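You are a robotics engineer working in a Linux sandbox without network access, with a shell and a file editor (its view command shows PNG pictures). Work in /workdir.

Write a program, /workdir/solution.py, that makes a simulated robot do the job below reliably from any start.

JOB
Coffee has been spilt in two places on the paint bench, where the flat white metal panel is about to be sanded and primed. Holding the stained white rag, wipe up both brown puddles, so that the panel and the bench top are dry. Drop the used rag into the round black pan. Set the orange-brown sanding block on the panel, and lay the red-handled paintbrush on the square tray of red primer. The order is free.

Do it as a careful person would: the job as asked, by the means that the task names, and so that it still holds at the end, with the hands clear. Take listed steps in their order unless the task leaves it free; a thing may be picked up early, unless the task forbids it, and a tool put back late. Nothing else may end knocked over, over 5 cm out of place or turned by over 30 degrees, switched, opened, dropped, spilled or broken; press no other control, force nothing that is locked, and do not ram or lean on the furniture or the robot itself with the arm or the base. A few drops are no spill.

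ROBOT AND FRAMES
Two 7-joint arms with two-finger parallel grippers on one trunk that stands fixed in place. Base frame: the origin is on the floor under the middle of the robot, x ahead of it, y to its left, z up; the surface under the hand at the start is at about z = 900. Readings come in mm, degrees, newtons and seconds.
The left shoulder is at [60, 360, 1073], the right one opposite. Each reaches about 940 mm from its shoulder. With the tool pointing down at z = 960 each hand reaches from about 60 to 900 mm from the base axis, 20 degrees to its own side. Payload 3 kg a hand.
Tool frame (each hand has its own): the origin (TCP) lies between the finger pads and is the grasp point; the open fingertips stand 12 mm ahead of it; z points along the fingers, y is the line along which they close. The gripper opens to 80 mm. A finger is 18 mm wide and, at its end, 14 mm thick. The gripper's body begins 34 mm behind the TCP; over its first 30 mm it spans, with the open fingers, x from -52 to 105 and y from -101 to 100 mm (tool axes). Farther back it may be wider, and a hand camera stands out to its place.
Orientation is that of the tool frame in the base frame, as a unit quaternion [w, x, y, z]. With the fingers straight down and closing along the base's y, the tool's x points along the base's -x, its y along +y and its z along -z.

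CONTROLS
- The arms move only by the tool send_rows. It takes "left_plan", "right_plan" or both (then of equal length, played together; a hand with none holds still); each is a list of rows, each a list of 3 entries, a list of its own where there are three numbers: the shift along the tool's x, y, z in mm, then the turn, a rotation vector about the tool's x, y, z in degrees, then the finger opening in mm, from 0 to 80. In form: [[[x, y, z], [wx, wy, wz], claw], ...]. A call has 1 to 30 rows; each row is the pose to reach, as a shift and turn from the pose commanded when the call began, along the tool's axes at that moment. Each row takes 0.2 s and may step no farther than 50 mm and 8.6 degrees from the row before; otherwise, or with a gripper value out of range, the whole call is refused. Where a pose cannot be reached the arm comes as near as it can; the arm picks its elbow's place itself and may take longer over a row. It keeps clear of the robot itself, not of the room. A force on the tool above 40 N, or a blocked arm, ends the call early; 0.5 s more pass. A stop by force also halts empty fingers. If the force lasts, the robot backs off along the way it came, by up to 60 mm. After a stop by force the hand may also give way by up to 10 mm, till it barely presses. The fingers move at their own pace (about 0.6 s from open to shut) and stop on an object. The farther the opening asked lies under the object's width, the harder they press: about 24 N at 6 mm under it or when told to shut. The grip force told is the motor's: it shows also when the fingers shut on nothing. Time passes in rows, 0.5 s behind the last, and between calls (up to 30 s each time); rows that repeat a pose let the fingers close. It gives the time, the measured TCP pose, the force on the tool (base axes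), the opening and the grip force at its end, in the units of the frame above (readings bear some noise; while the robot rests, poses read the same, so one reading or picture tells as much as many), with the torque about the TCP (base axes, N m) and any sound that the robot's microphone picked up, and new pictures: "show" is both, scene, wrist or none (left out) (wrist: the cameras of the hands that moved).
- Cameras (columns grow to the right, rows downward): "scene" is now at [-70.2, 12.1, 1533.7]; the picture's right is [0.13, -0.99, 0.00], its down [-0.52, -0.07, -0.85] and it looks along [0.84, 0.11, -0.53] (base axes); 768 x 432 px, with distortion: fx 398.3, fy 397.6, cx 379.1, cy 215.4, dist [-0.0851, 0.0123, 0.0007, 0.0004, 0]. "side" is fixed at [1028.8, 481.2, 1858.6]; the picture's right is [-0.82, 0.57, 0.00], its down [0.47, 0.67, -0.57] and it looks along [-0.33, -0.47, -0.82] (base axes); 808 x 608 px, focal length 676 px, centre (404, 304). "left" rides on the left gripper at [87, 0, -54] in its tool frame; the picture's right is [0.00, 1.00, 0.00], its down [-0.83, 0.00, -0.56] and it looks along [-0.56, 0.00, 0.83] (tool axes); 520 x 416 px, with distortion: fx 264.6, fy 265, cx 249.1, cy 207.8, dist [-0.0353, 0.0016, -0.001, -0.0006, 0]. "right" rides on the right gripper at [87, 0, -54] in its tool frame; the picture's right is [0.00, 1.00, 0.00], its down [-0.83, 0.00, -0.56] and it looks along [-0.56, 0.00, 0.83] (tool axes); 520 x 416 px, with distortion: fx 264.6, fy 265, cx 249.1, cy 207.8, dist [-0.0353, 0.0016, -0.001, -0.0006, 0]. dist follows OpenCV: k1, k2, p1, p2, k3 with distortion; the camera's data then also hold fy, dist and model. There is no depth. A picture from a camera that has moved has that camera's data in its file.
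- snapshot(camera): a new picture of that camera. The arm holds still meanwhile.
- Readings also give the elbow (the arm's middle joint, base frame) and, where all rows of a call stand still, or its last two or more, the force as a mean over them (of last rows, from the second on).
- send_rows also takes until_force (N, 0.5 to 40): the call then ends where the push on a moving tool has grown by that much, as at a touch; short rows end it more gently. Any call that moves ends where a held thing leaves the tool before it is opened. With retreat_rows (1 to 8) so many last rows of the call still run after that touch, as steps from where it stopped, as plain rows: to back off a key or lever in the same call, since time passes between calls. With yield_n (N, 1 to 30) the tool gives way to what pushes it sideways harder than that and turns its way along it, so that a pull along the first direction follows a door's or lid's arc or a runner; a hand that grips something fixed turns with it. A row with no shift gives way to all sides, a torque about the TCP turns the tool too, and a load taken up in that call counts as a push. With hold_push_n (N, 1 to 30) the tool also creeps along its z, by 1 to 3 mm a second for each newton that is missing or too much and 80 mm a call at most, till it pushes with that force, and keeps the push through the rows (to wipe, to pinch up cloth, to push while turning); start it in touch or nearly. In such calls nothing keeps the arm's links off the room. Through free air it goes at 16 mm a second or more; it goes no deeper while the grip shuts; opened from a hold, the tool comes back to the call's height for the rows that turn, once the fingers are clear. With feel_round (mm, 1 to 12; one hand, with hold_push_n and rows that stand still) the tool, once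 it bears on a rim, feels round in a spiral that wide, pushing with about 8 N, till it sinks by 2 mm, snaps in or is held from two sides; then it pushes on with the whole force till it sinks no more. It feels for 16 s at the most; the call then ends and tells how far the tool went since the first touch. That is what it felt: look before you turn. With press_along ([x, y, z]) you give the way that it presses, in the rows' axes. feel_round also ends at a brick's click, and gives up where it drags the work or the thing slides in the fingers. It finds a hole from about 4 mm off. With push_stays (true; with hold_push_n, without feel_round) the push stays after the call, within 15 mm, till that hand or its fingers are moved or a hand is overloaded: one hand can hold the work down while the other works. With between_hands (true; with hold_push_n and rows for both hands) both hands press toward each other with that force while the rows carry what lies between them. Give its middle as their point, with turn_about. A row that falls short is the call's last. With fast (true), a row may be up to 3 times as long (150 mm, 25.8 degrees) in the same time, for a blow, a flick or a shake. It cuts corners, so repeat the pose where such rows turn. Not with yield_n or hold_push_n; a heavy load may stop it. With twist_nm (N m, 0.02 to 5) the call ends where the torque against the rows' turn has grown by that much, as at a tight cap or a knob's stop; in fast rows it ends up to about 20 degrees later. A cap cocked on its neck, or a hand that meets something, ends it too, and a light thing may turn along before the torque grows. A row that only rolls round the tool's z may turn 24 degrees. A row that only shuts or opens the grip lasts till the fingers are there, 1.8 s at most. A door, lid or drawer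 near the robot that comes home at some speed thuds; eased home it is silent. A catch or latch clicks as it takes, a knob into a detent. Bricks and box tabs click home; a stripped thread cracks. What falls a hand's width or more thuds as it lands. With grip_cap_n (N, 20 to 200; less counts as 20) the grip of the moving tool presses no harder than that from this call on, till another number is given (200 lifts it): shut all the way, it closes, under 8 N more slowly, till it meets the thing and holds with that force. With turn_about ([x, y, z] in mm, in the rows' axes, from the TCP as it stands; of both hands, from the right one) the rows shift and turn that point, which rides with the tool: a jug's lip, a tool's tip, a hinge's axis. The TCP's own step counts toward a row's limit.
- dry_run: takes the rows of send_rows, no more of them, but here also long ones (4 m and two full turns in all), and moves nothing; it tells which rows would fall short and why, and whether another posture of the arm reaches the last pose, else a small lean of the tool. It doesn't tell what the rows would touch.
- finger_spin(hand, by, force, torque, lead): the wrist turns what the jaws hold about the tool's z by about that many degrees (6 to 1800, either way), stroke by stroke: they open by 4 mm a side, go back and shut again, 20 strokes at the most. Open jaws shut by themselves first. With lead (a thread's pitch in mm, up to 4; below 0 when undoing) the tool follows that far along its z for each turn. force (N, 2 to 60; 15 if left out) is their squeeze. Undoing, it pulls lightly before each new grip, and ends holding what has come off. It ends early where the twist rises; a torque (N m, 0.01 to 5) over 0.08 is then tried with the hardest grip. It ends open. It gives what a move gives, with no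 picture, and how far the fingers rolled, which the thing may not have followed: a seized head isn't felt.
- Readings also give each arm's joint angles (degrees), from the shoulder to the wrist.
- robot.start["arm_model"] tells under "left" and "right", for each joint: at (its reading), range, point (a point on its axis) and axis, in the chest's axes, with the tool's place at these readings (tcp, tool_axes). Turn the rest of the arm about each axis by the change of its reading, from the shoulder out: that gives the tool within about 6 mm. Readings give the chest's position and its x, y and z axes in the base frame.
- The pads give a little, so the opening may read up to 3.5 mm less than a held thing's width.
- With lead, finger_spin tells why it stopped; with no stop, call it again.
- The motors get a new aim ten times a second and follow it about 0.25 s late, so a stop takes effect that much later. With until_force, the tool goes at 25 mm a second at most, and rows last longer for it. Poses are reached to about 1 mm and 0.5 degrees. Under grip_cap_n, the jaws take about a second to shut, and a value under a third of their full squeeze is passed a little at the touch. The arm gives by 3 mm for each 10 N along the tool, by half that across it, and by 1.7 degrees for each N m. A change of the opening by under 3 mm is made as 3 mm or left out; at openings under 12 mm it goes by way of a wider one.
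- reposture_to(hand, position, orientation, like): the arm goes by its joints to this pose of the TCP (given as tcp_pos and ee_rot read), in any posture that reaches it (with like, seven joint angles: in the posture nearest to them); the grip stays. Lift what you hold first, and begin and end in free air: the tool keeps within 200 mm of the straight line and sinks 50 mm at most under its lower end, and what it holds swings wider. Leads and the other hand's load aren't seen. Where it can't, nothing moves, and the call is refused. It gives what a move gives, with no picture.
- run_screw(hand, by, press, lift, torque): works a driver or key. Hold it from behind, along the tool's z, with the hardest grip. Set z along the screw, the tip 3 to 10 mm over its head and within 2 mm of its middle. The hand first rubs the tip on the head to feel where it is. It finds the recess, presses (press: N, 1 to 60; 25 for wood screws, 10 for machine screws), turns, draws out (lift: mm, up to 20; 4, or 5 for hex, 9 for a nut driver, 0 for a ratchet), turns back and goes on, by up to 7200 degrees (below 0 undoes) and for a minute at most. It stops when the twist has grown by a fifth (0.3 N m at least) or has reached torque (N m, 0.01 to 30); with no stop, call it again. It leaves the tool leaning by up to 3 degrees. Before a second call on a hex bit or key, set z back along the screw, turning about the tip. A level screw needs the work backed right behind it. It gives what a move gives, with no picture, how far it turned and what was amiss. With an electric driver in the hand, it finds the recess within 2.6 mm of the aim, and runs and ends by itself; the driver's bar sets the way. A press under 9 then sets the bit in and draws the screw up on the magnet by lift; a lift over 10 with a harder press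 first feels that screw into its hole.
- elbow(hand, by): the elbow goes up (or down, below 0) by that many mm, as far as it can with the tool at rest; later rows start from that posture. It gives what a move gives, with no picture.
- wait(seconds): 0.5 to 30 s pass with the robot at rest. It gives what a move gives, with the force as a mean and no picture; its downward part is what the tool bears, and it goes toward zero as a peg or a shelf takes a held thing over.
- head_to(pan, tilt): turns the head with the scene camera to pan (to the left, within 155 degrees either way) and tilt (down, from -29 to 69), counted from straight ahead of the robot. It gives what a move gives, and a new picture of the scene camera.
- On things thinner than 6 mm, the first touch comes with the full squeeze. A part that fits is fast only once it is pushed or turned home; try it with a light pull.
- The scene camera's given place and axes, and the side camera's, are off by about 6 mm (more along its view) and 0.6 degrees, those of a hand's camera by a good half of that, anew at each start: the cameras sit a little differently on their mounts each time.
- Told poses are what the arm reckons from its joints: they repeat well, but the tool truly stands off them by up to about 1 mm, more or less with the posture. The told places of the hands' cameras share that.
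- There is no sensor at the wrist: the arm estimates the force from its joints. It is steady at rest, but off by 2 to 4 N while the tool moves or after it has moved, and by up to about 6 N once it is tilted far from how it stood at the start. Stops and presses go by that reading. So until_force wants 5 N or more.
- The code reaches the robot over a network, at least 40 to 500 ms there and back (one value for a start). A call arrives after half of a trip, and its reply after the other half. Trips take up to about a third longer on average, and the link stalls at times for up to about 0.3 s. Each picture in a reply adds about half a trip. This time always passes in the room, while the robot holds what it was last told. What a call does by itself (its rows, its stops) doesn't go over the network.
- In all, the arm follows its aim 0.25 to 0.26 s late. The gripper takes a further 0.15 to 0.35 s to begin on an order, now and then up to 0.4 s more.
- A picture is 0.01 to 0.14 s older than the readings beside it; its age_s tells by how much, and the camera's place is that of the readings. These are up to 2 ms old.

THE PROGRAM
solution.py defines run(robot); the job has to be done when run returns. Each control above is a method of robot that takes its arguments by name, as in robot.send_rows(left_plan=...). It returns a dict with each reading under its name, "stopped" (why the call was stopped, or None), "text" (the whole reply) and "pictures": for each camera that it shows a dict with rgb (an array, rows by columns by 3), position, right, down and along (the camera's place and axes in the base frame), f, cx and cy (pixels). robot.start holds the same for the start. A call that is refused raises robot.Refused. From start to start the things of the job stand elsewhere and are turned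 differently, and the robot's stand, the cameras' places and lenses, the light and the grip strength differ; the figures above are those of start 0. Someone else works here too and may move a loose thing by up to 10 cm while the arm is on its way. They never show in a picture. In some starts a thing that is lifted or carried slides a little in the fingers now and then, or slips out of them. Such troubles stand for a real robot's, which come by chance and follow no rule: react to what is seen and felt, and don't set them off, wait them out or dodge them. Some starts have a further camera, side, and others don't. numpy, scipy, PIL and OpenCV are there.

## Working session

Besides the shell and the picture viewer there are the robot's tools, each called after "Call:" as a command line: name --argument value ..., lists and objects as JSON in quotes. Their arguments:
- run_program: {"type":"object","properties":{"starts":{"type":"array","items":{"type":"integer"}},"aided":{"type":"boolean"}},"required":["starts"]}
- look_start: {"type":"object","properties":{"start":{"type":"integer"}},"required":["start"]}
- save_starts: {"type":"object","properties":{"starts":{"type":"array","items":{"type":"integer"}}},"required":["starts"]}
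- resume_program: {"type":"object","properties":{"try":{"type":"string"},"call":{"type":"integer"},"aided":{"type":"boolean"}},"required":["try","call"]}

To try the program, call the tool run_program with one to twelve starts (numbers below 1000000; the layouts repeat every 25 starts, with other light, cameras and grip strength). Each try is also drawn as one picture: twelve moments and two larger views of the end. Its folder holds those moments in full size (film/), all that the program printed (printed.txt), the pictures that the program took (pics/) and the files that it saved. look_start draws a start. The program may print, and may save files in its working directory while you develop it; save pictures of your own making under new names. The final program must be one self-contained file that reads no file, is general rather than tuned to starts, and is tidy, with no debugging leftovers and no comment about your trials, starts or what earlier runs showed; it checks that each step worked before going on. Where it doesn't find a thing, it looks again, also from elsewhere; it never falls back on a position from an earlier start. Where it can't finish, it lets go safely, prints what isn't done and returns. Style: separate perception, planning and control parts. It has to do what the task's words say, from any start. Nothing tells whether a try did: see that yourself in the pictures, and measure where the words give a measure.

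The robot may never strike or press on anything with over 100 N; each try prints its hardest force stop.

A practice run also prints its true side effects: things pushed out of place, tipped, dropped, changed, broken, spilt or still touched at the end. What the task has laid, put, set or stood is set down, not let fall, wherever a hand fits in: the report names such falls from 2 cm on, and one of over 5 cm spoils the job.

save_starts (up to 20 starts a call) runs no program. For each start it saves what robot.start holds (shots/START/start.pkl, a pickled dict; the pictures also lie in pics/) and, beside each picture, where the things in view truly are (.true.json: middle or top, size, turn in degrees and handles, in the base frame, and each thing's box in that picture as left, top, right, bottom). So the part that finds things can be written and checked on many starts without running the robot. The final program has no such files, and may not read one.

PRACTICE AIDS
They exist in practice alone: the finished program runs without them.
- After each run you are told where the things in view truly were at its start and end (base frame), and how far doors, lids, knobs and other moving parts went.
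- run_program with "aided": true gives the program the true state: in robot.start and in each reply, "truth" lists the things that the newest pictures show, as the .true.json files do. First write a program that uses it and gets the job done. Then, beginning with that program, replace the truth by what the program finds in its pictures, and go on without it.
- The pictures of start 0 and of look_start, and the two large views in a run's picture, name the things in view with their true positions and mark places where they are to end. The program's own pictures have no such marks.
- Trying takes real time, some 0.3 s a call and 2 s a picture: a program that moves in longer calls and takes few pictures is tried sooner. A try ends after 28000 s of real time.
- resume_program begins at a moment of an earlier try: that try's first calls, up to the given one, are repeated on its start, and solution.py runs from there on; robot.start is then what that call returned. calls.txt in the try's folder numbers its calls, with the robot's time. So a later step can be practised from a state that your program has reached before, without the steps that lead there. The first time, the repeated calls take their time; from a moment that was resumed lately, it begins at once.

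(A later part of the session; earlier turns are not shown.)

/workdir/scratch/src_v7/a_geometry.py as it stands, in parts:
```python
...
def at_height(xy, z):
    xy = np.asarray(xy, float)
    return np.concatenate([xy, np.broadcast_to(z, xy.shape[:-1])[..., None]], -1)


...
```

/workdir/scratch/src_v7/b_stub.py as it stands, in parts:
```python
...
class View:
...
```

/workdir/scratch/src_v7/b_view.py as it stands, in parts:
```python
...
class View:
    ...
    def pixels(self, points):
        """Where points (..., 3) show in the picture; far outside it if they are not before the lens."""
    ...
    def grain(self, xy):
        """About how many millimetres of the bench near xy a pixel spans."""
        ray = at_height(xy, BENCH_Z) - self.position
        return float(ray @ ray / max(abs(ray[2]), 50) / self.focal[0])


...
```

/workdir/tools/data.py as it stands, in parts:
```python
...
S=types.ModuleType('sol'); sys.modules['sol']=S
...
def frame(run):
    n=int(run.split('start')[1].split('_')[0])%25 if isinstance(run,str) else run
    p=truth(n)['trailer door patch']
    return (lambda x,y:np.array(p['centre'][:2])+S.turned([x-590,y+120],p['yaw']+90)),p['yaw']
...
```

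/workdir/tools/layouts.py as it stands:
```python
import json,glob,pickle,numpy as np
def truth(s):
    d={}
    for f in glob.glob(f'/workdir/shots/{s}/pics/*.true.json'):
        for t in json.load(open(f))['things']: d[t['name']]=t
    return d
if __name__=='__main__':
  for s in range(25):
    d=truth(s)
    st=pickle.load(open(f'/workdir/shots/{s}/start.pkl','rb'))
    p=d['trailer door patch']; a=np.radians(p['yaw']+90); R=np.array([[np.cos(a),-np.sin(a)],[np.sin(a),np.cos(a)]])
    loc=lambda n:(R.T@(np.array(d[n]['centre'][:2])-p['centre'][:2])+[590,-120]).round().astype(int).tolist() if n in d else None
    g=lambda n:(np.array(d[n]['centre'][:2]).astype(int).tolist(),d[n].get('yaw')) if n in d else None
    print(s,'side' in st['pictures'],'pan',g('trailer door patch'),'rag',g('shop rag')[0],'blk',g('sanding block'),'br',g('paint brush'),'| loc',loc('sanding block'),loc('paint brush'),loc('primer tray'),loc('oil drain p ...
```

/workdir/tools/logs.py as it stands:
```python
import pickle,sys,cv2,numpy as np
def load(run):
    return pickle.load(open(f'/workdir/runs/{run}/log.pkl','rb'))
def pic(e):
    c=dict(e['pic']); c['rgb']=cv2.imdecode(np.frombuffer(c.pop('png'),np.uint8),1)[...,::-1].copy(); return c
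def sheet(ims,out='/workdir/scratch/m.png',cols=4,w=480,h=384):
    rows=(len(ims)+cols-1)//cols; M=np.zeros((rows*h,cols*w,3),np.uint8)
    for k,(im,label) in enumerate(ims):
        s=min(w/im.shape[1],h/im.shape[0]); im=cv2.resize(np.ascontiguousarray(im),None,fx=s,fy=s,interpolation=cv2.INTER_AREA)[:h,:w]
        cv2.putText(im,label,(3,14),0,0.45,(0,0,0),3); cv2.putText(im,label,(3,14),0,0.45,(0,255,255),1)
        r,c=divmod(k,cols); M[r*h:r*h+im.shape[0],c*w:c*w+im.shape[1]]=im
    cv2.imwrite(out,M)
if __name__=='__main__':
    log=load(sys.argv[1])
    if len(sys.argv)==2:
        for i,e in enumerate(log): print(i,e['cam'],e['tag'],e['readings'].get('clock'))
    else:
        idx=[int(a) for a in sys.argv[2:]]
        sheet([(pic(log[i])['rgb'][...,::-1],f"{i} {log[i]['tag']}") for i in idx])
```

View /workdir/scratch/dry.png

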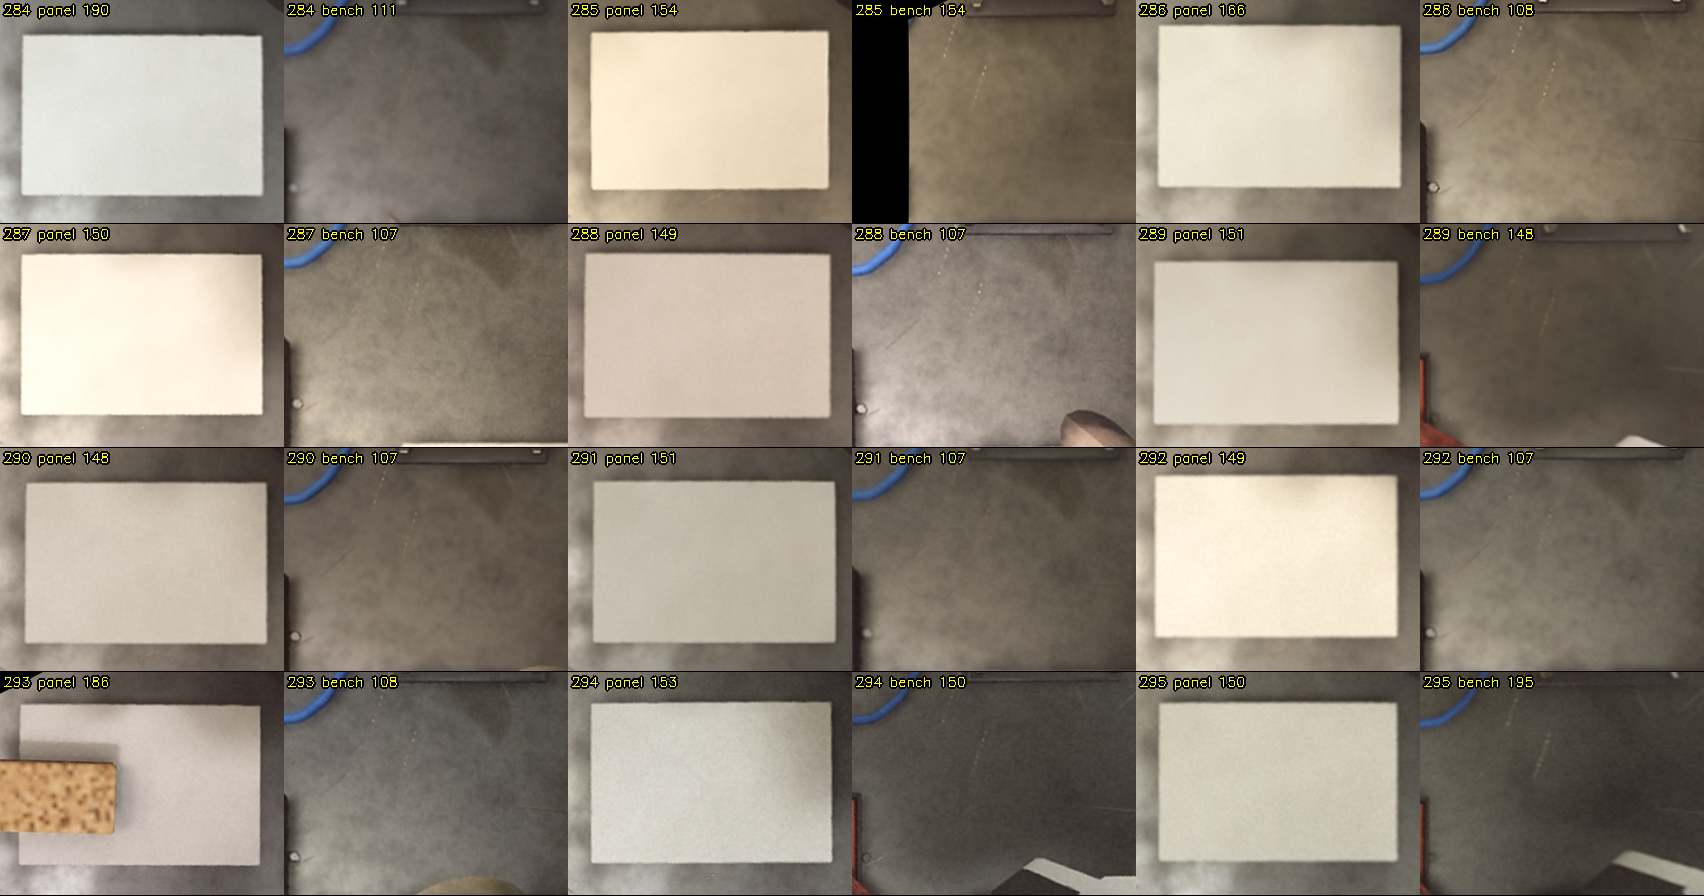

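View /workdir/scratch/m.png

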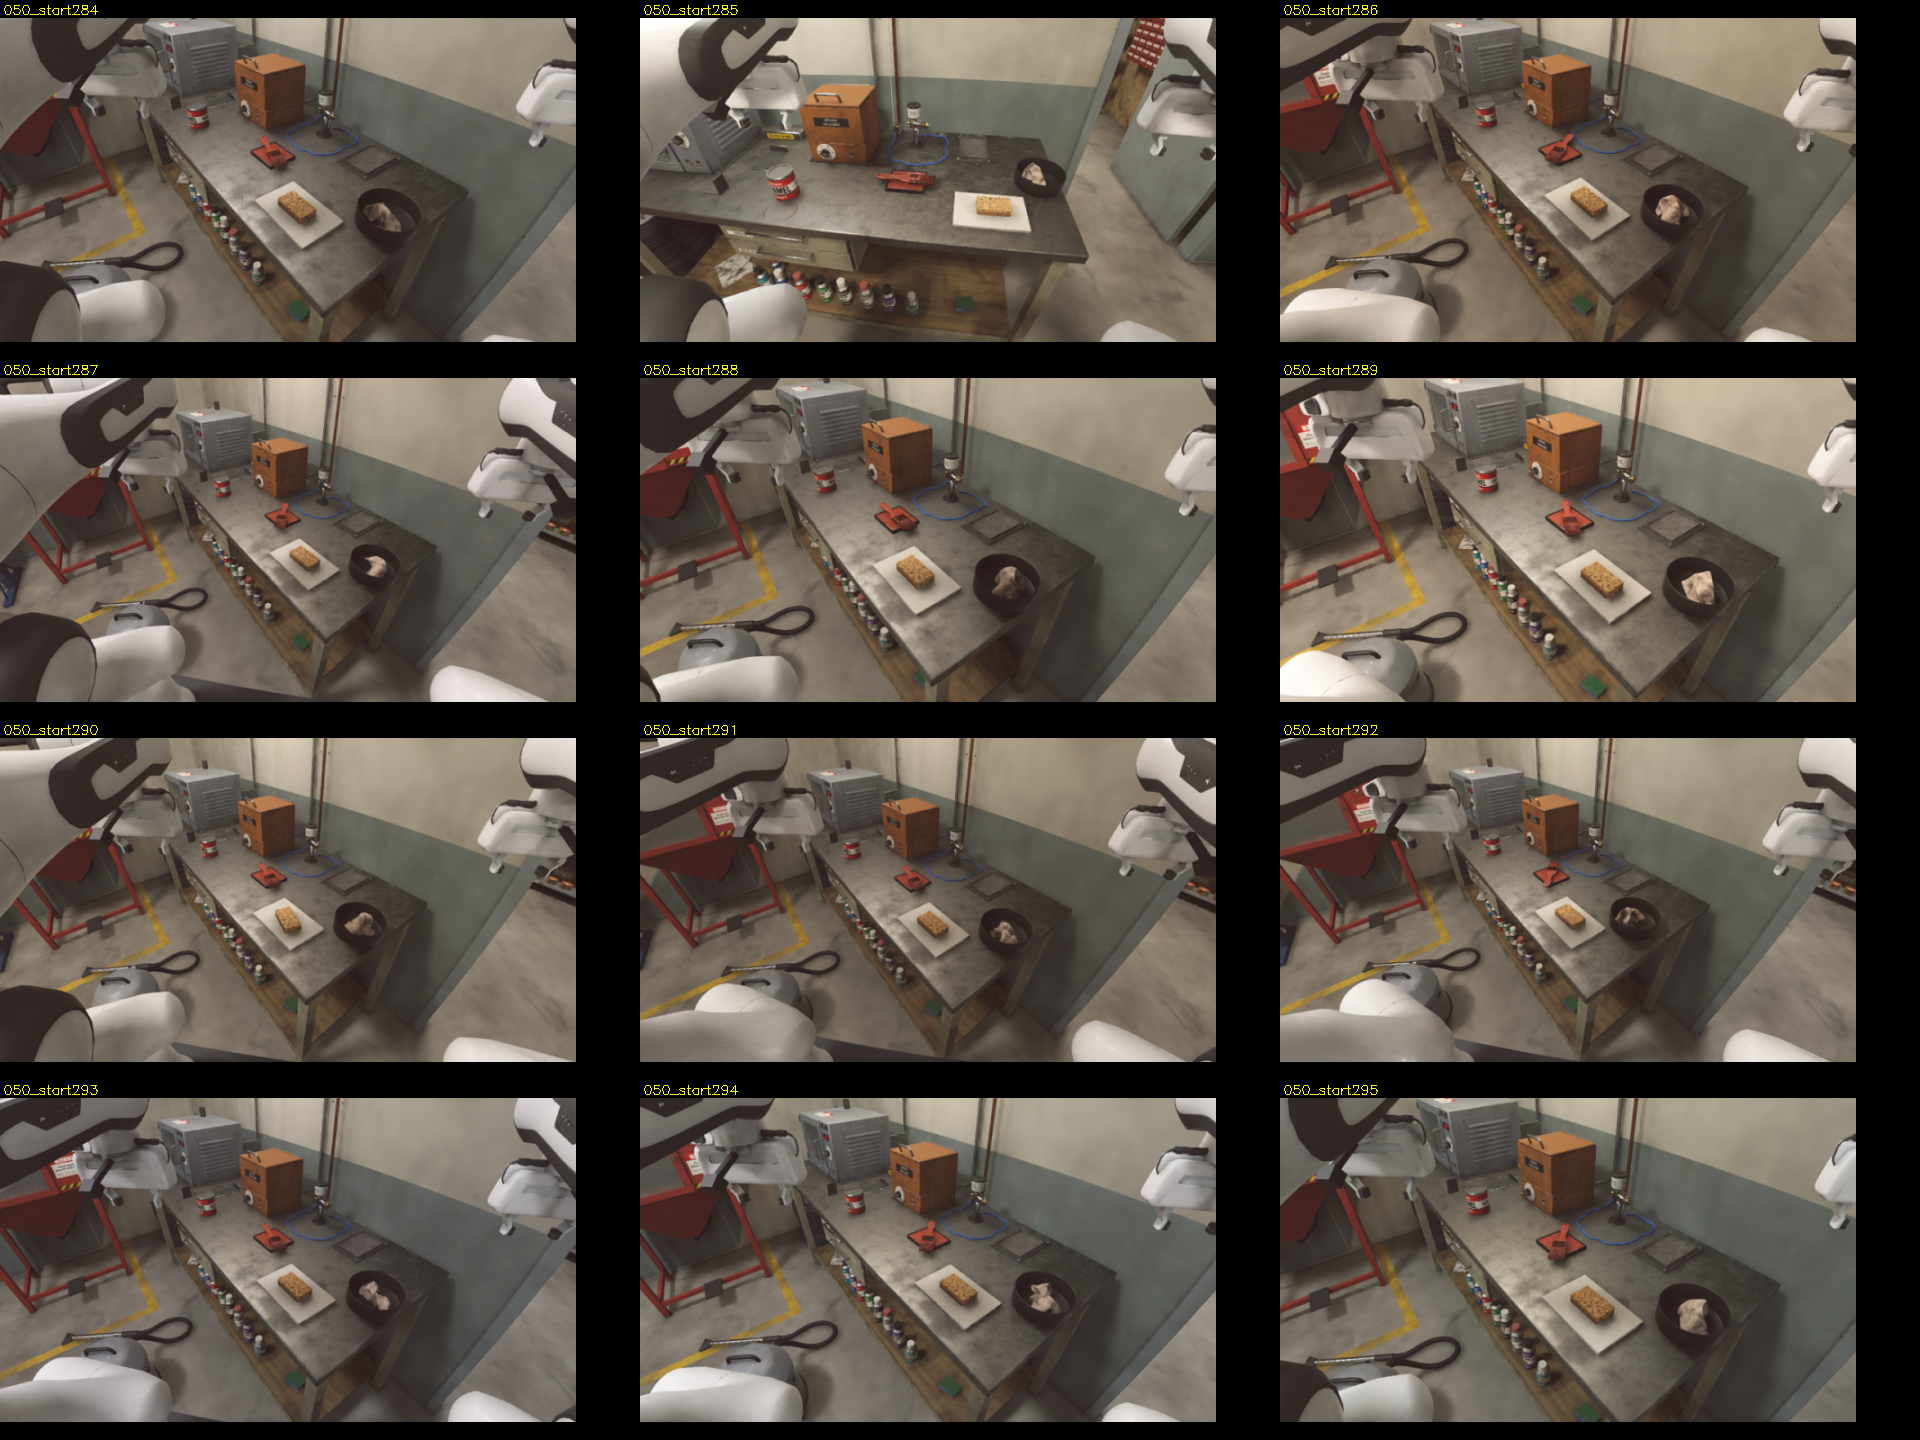

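```bash
cd /workdir && export OMP_NUM_THREADS=1 && cat > scratch/before.py <<'E'
import sys,json; sys.path.insert(0,'/workdir/tools')
from data import *
def get(f):
    c=json.load(open(f[:-4]+'.json')); c['rgb']=cv2.imread(f)[...,::-1].copy(); return c
ims=[]
for n0 in (284,287,291):
    d=f'/workdir/runs/050_start{n0}'
    n=n0%25; loc,yaw=frame(n); o=loc(0,0); ex=loc(1,0)-o; ey=loc(0,1)-o
    fs=sorted(glob.glob(d+'/pics/*_left.png')+glob.glob(d+'/pics/*_right.png'))
    cx,cy,z=785,-25,900.
    X,Y=np.meshgrid(np.arange(cx+110,cx-110,-1.),np.arange(cy+140,cy-140,-1.),indexing='ij'); P=S.at_height(o+X[...,None]*ex+Y[...,None]*ey,z)
    good=[]
    for f in fs:
        c=get(f); v=S.View(c,[]); px=v.pixels(P[10:170:10,80:240:10])
        if px[...,0].min()>0 and px[...,0].max()<520 and px[...,1].min()>0 and px[...,1].max()<275 and v.grain(P[110,140,:2])<2.2:
            good.append((cv2.remap(c['rgb'][...,::-1].copy(),v.pixels(P).astype(np.float32),None,cv2.INTER_CUBIC),f'{n0} {os.path.basename(f)}'))
    idx=np.linspace(0,len(good)-1,6).round().astype(int)
    ims+=[good[i] for i in idx]
sheet(ims,out='/workdir/scratch/before.png',cols=6,w=284,h=224)
E
python3 scratch/before.py; sed -n '118,168p' runs/050_start294/calls.txt | tr '\n' ';'; ls runs/050_start294/pics | grep png | tail -60 | tr '\n' ' '; cat tools/pics.py
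```

```text
118 320.0 s send_rows;119 320.4 s snapshot;120 326.5 s send_rows;121 327.0 s snapshot;122 333.4 s send_rows;123 333.8 s snapshot;124 337.6 s send_rows;125 338.0 s snapshot;126 340.0 s send_rows;127 343.6 s send_rows;128 345.3 s send_rows;129 347.6 s send_rows;130 349.2 s send_rows;131 356.2 s send_rows;132 356.6 s snapshot;133 362.7 s send_rows;134 363.1 s snapshot;135 367.2 s send_rows;136 367.6 s snapshot;137 372.6 s send_rows;138 373.0 s snapshot;139 375.0 s send_rows;140 379.2 s send_rows;141 379.5 s snapshot;142 382.2 s send_rows;143 384.1 s send_rows;144 389.4 s send_rows;145 389.8 s snapshot;146 390.4 s snapshot;147 393.5 s send_rows;148 395.4 s send_rows;149 398.0 s send_rows;150 405.2 s send_rows;151 407.7 s send_rows;152 413.1 s send_rows;153 413.5 s snapshot;154 416.5 s send_rows;155 417.0 s snapshot;156 423.0 s send_rows;157 430.2 s send_rows;158 433.8 s send_rows;159 434.2 s snapshot;160 439.7 s send_rows;161 440.1 s snapshot;162 447.7 s send_rows;163 450.8 s send_rows;164 456.2 s send_rows;165 456.6 s snapshot;166 459.7 s send_rows;167 460.1 s snapshot;168 466.1 s send_rows;000_left.png 000_right.png 000_scene.png 000_side.png 004_scene.png 005_scene.png 006_scene.png 007_left.png 008_right.png 011_right.png 014_right.png 017_right.png 021_right.png 036_right.png 071_right.png 075_right.png 106_right.png 107_scene.png 108_scene.png 109_scene.png 110_left.png 111_right.png 113_right.png 116_right.png 120_right.png 123_right.png 128_left.png 130_left.png 134_left.png 137_left.png 142_left.png 143_scene.png 148_left.png 150_left.png 153_left.png 155_left.png 157_left.png 165_left.png 167_left.png 170_left.png 172_left.png 175_left.png 180_left.png 181_scene.png 189_right.png 191_right.png 195_left.png 198_left.png 202_right.png 204_right.png """Sheet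 of a run's own pictures: pics.py RUN name..."""
import sys,cv2; sys.path.insert(0,'/workdir/tools')
from logs import sheet
import glob,os
run=sys.argv[1]; fs=[]
for n in sys.argv[2:]: fs+=sorted(glob.glob(f'/workdir/runs/{run}/pics/{n}*.png'))
sheet([(cv2.imread(f),os.path.basename(f)) for f in fs][:16])
```

View /workdir/scratch/before.png

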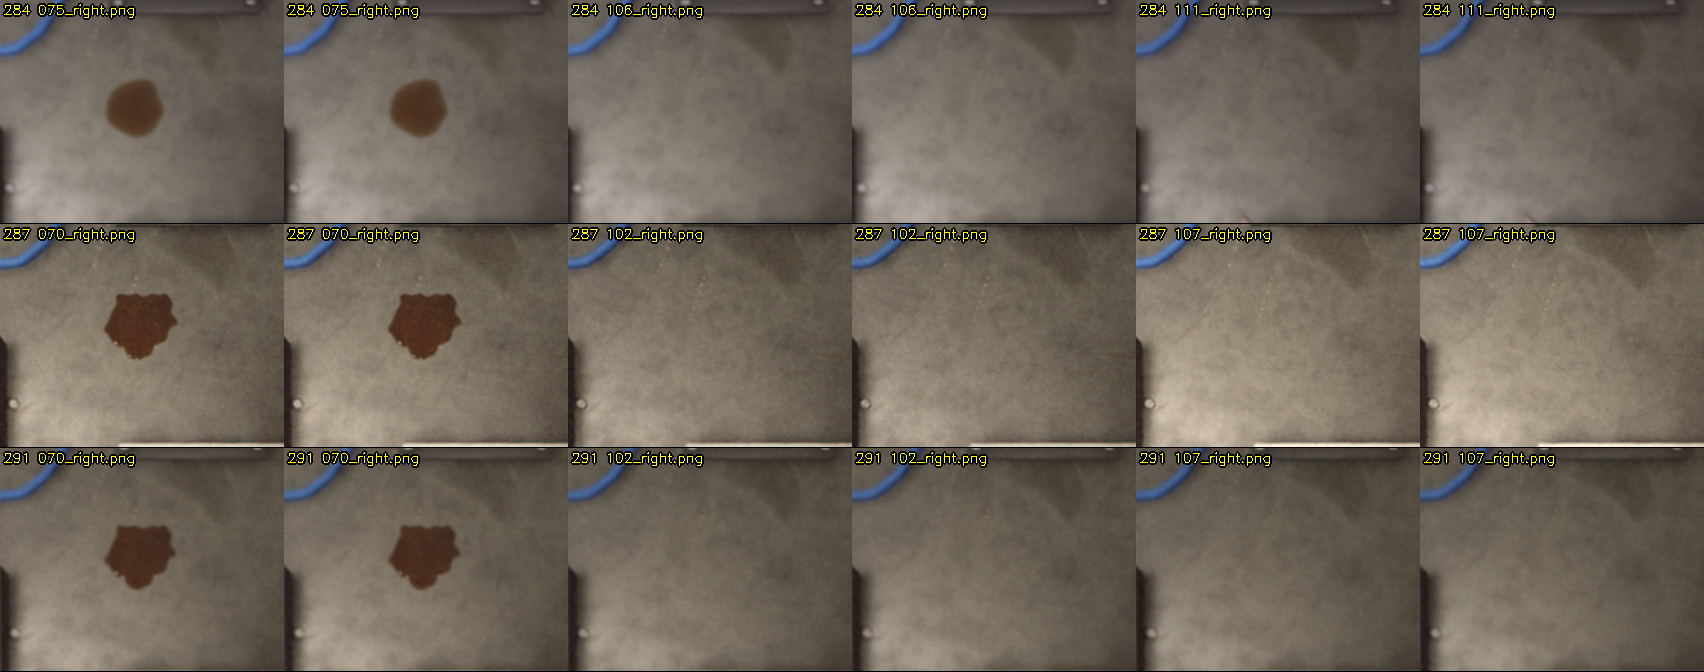

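```bash
cd /workdir && cmp solution.py scratch/final_v8.py && echo "solution.py is v8" && cmp solution.py runs/050_start294/solution.py && echo "same as tried"; ls runs/050_start294/pics | wc -l; export OMP_NUM_THREADS=1; python3 tools/pics.py 050_start294 155 157 165 167 170 172; ls -la scratch/m.png; grep -n -i -E "start [0-9]|trial|debug|open\(|pickle|truth" solution.py
```

```text
solution.py is v8
same as tried
100
-rw-r--r-- 1 agent agent 1616266 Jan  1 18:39 scratch/m.png
444:    """Samples a view round many trial places (x, y, yaw) of one shape; `gap` is how far beside an edge."""
584:    `match` scores trial places, whose yaws repeat after `period`.
693:        trials = [self.around(xy) for xy in self.hints(centre, extent, 5 if extent < 300 else 10)]
694:        return [self.refine(place) for place, _ in sorted(trials, key=lambda trial: -trial[1])[:3]]
```

View /workdir/scratch/m.png

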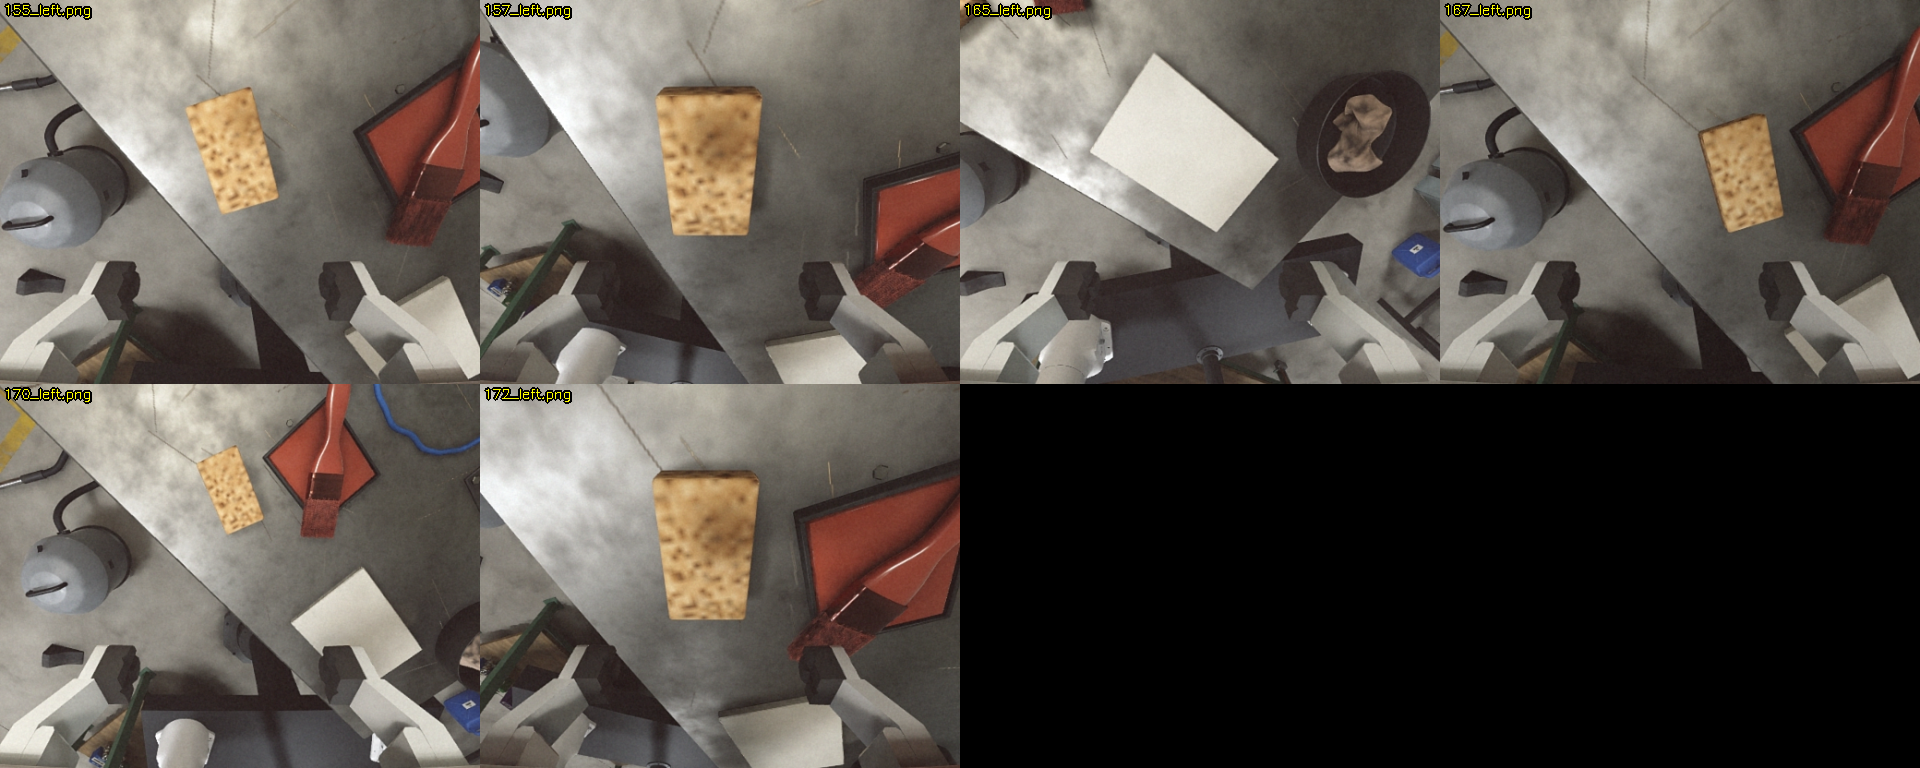

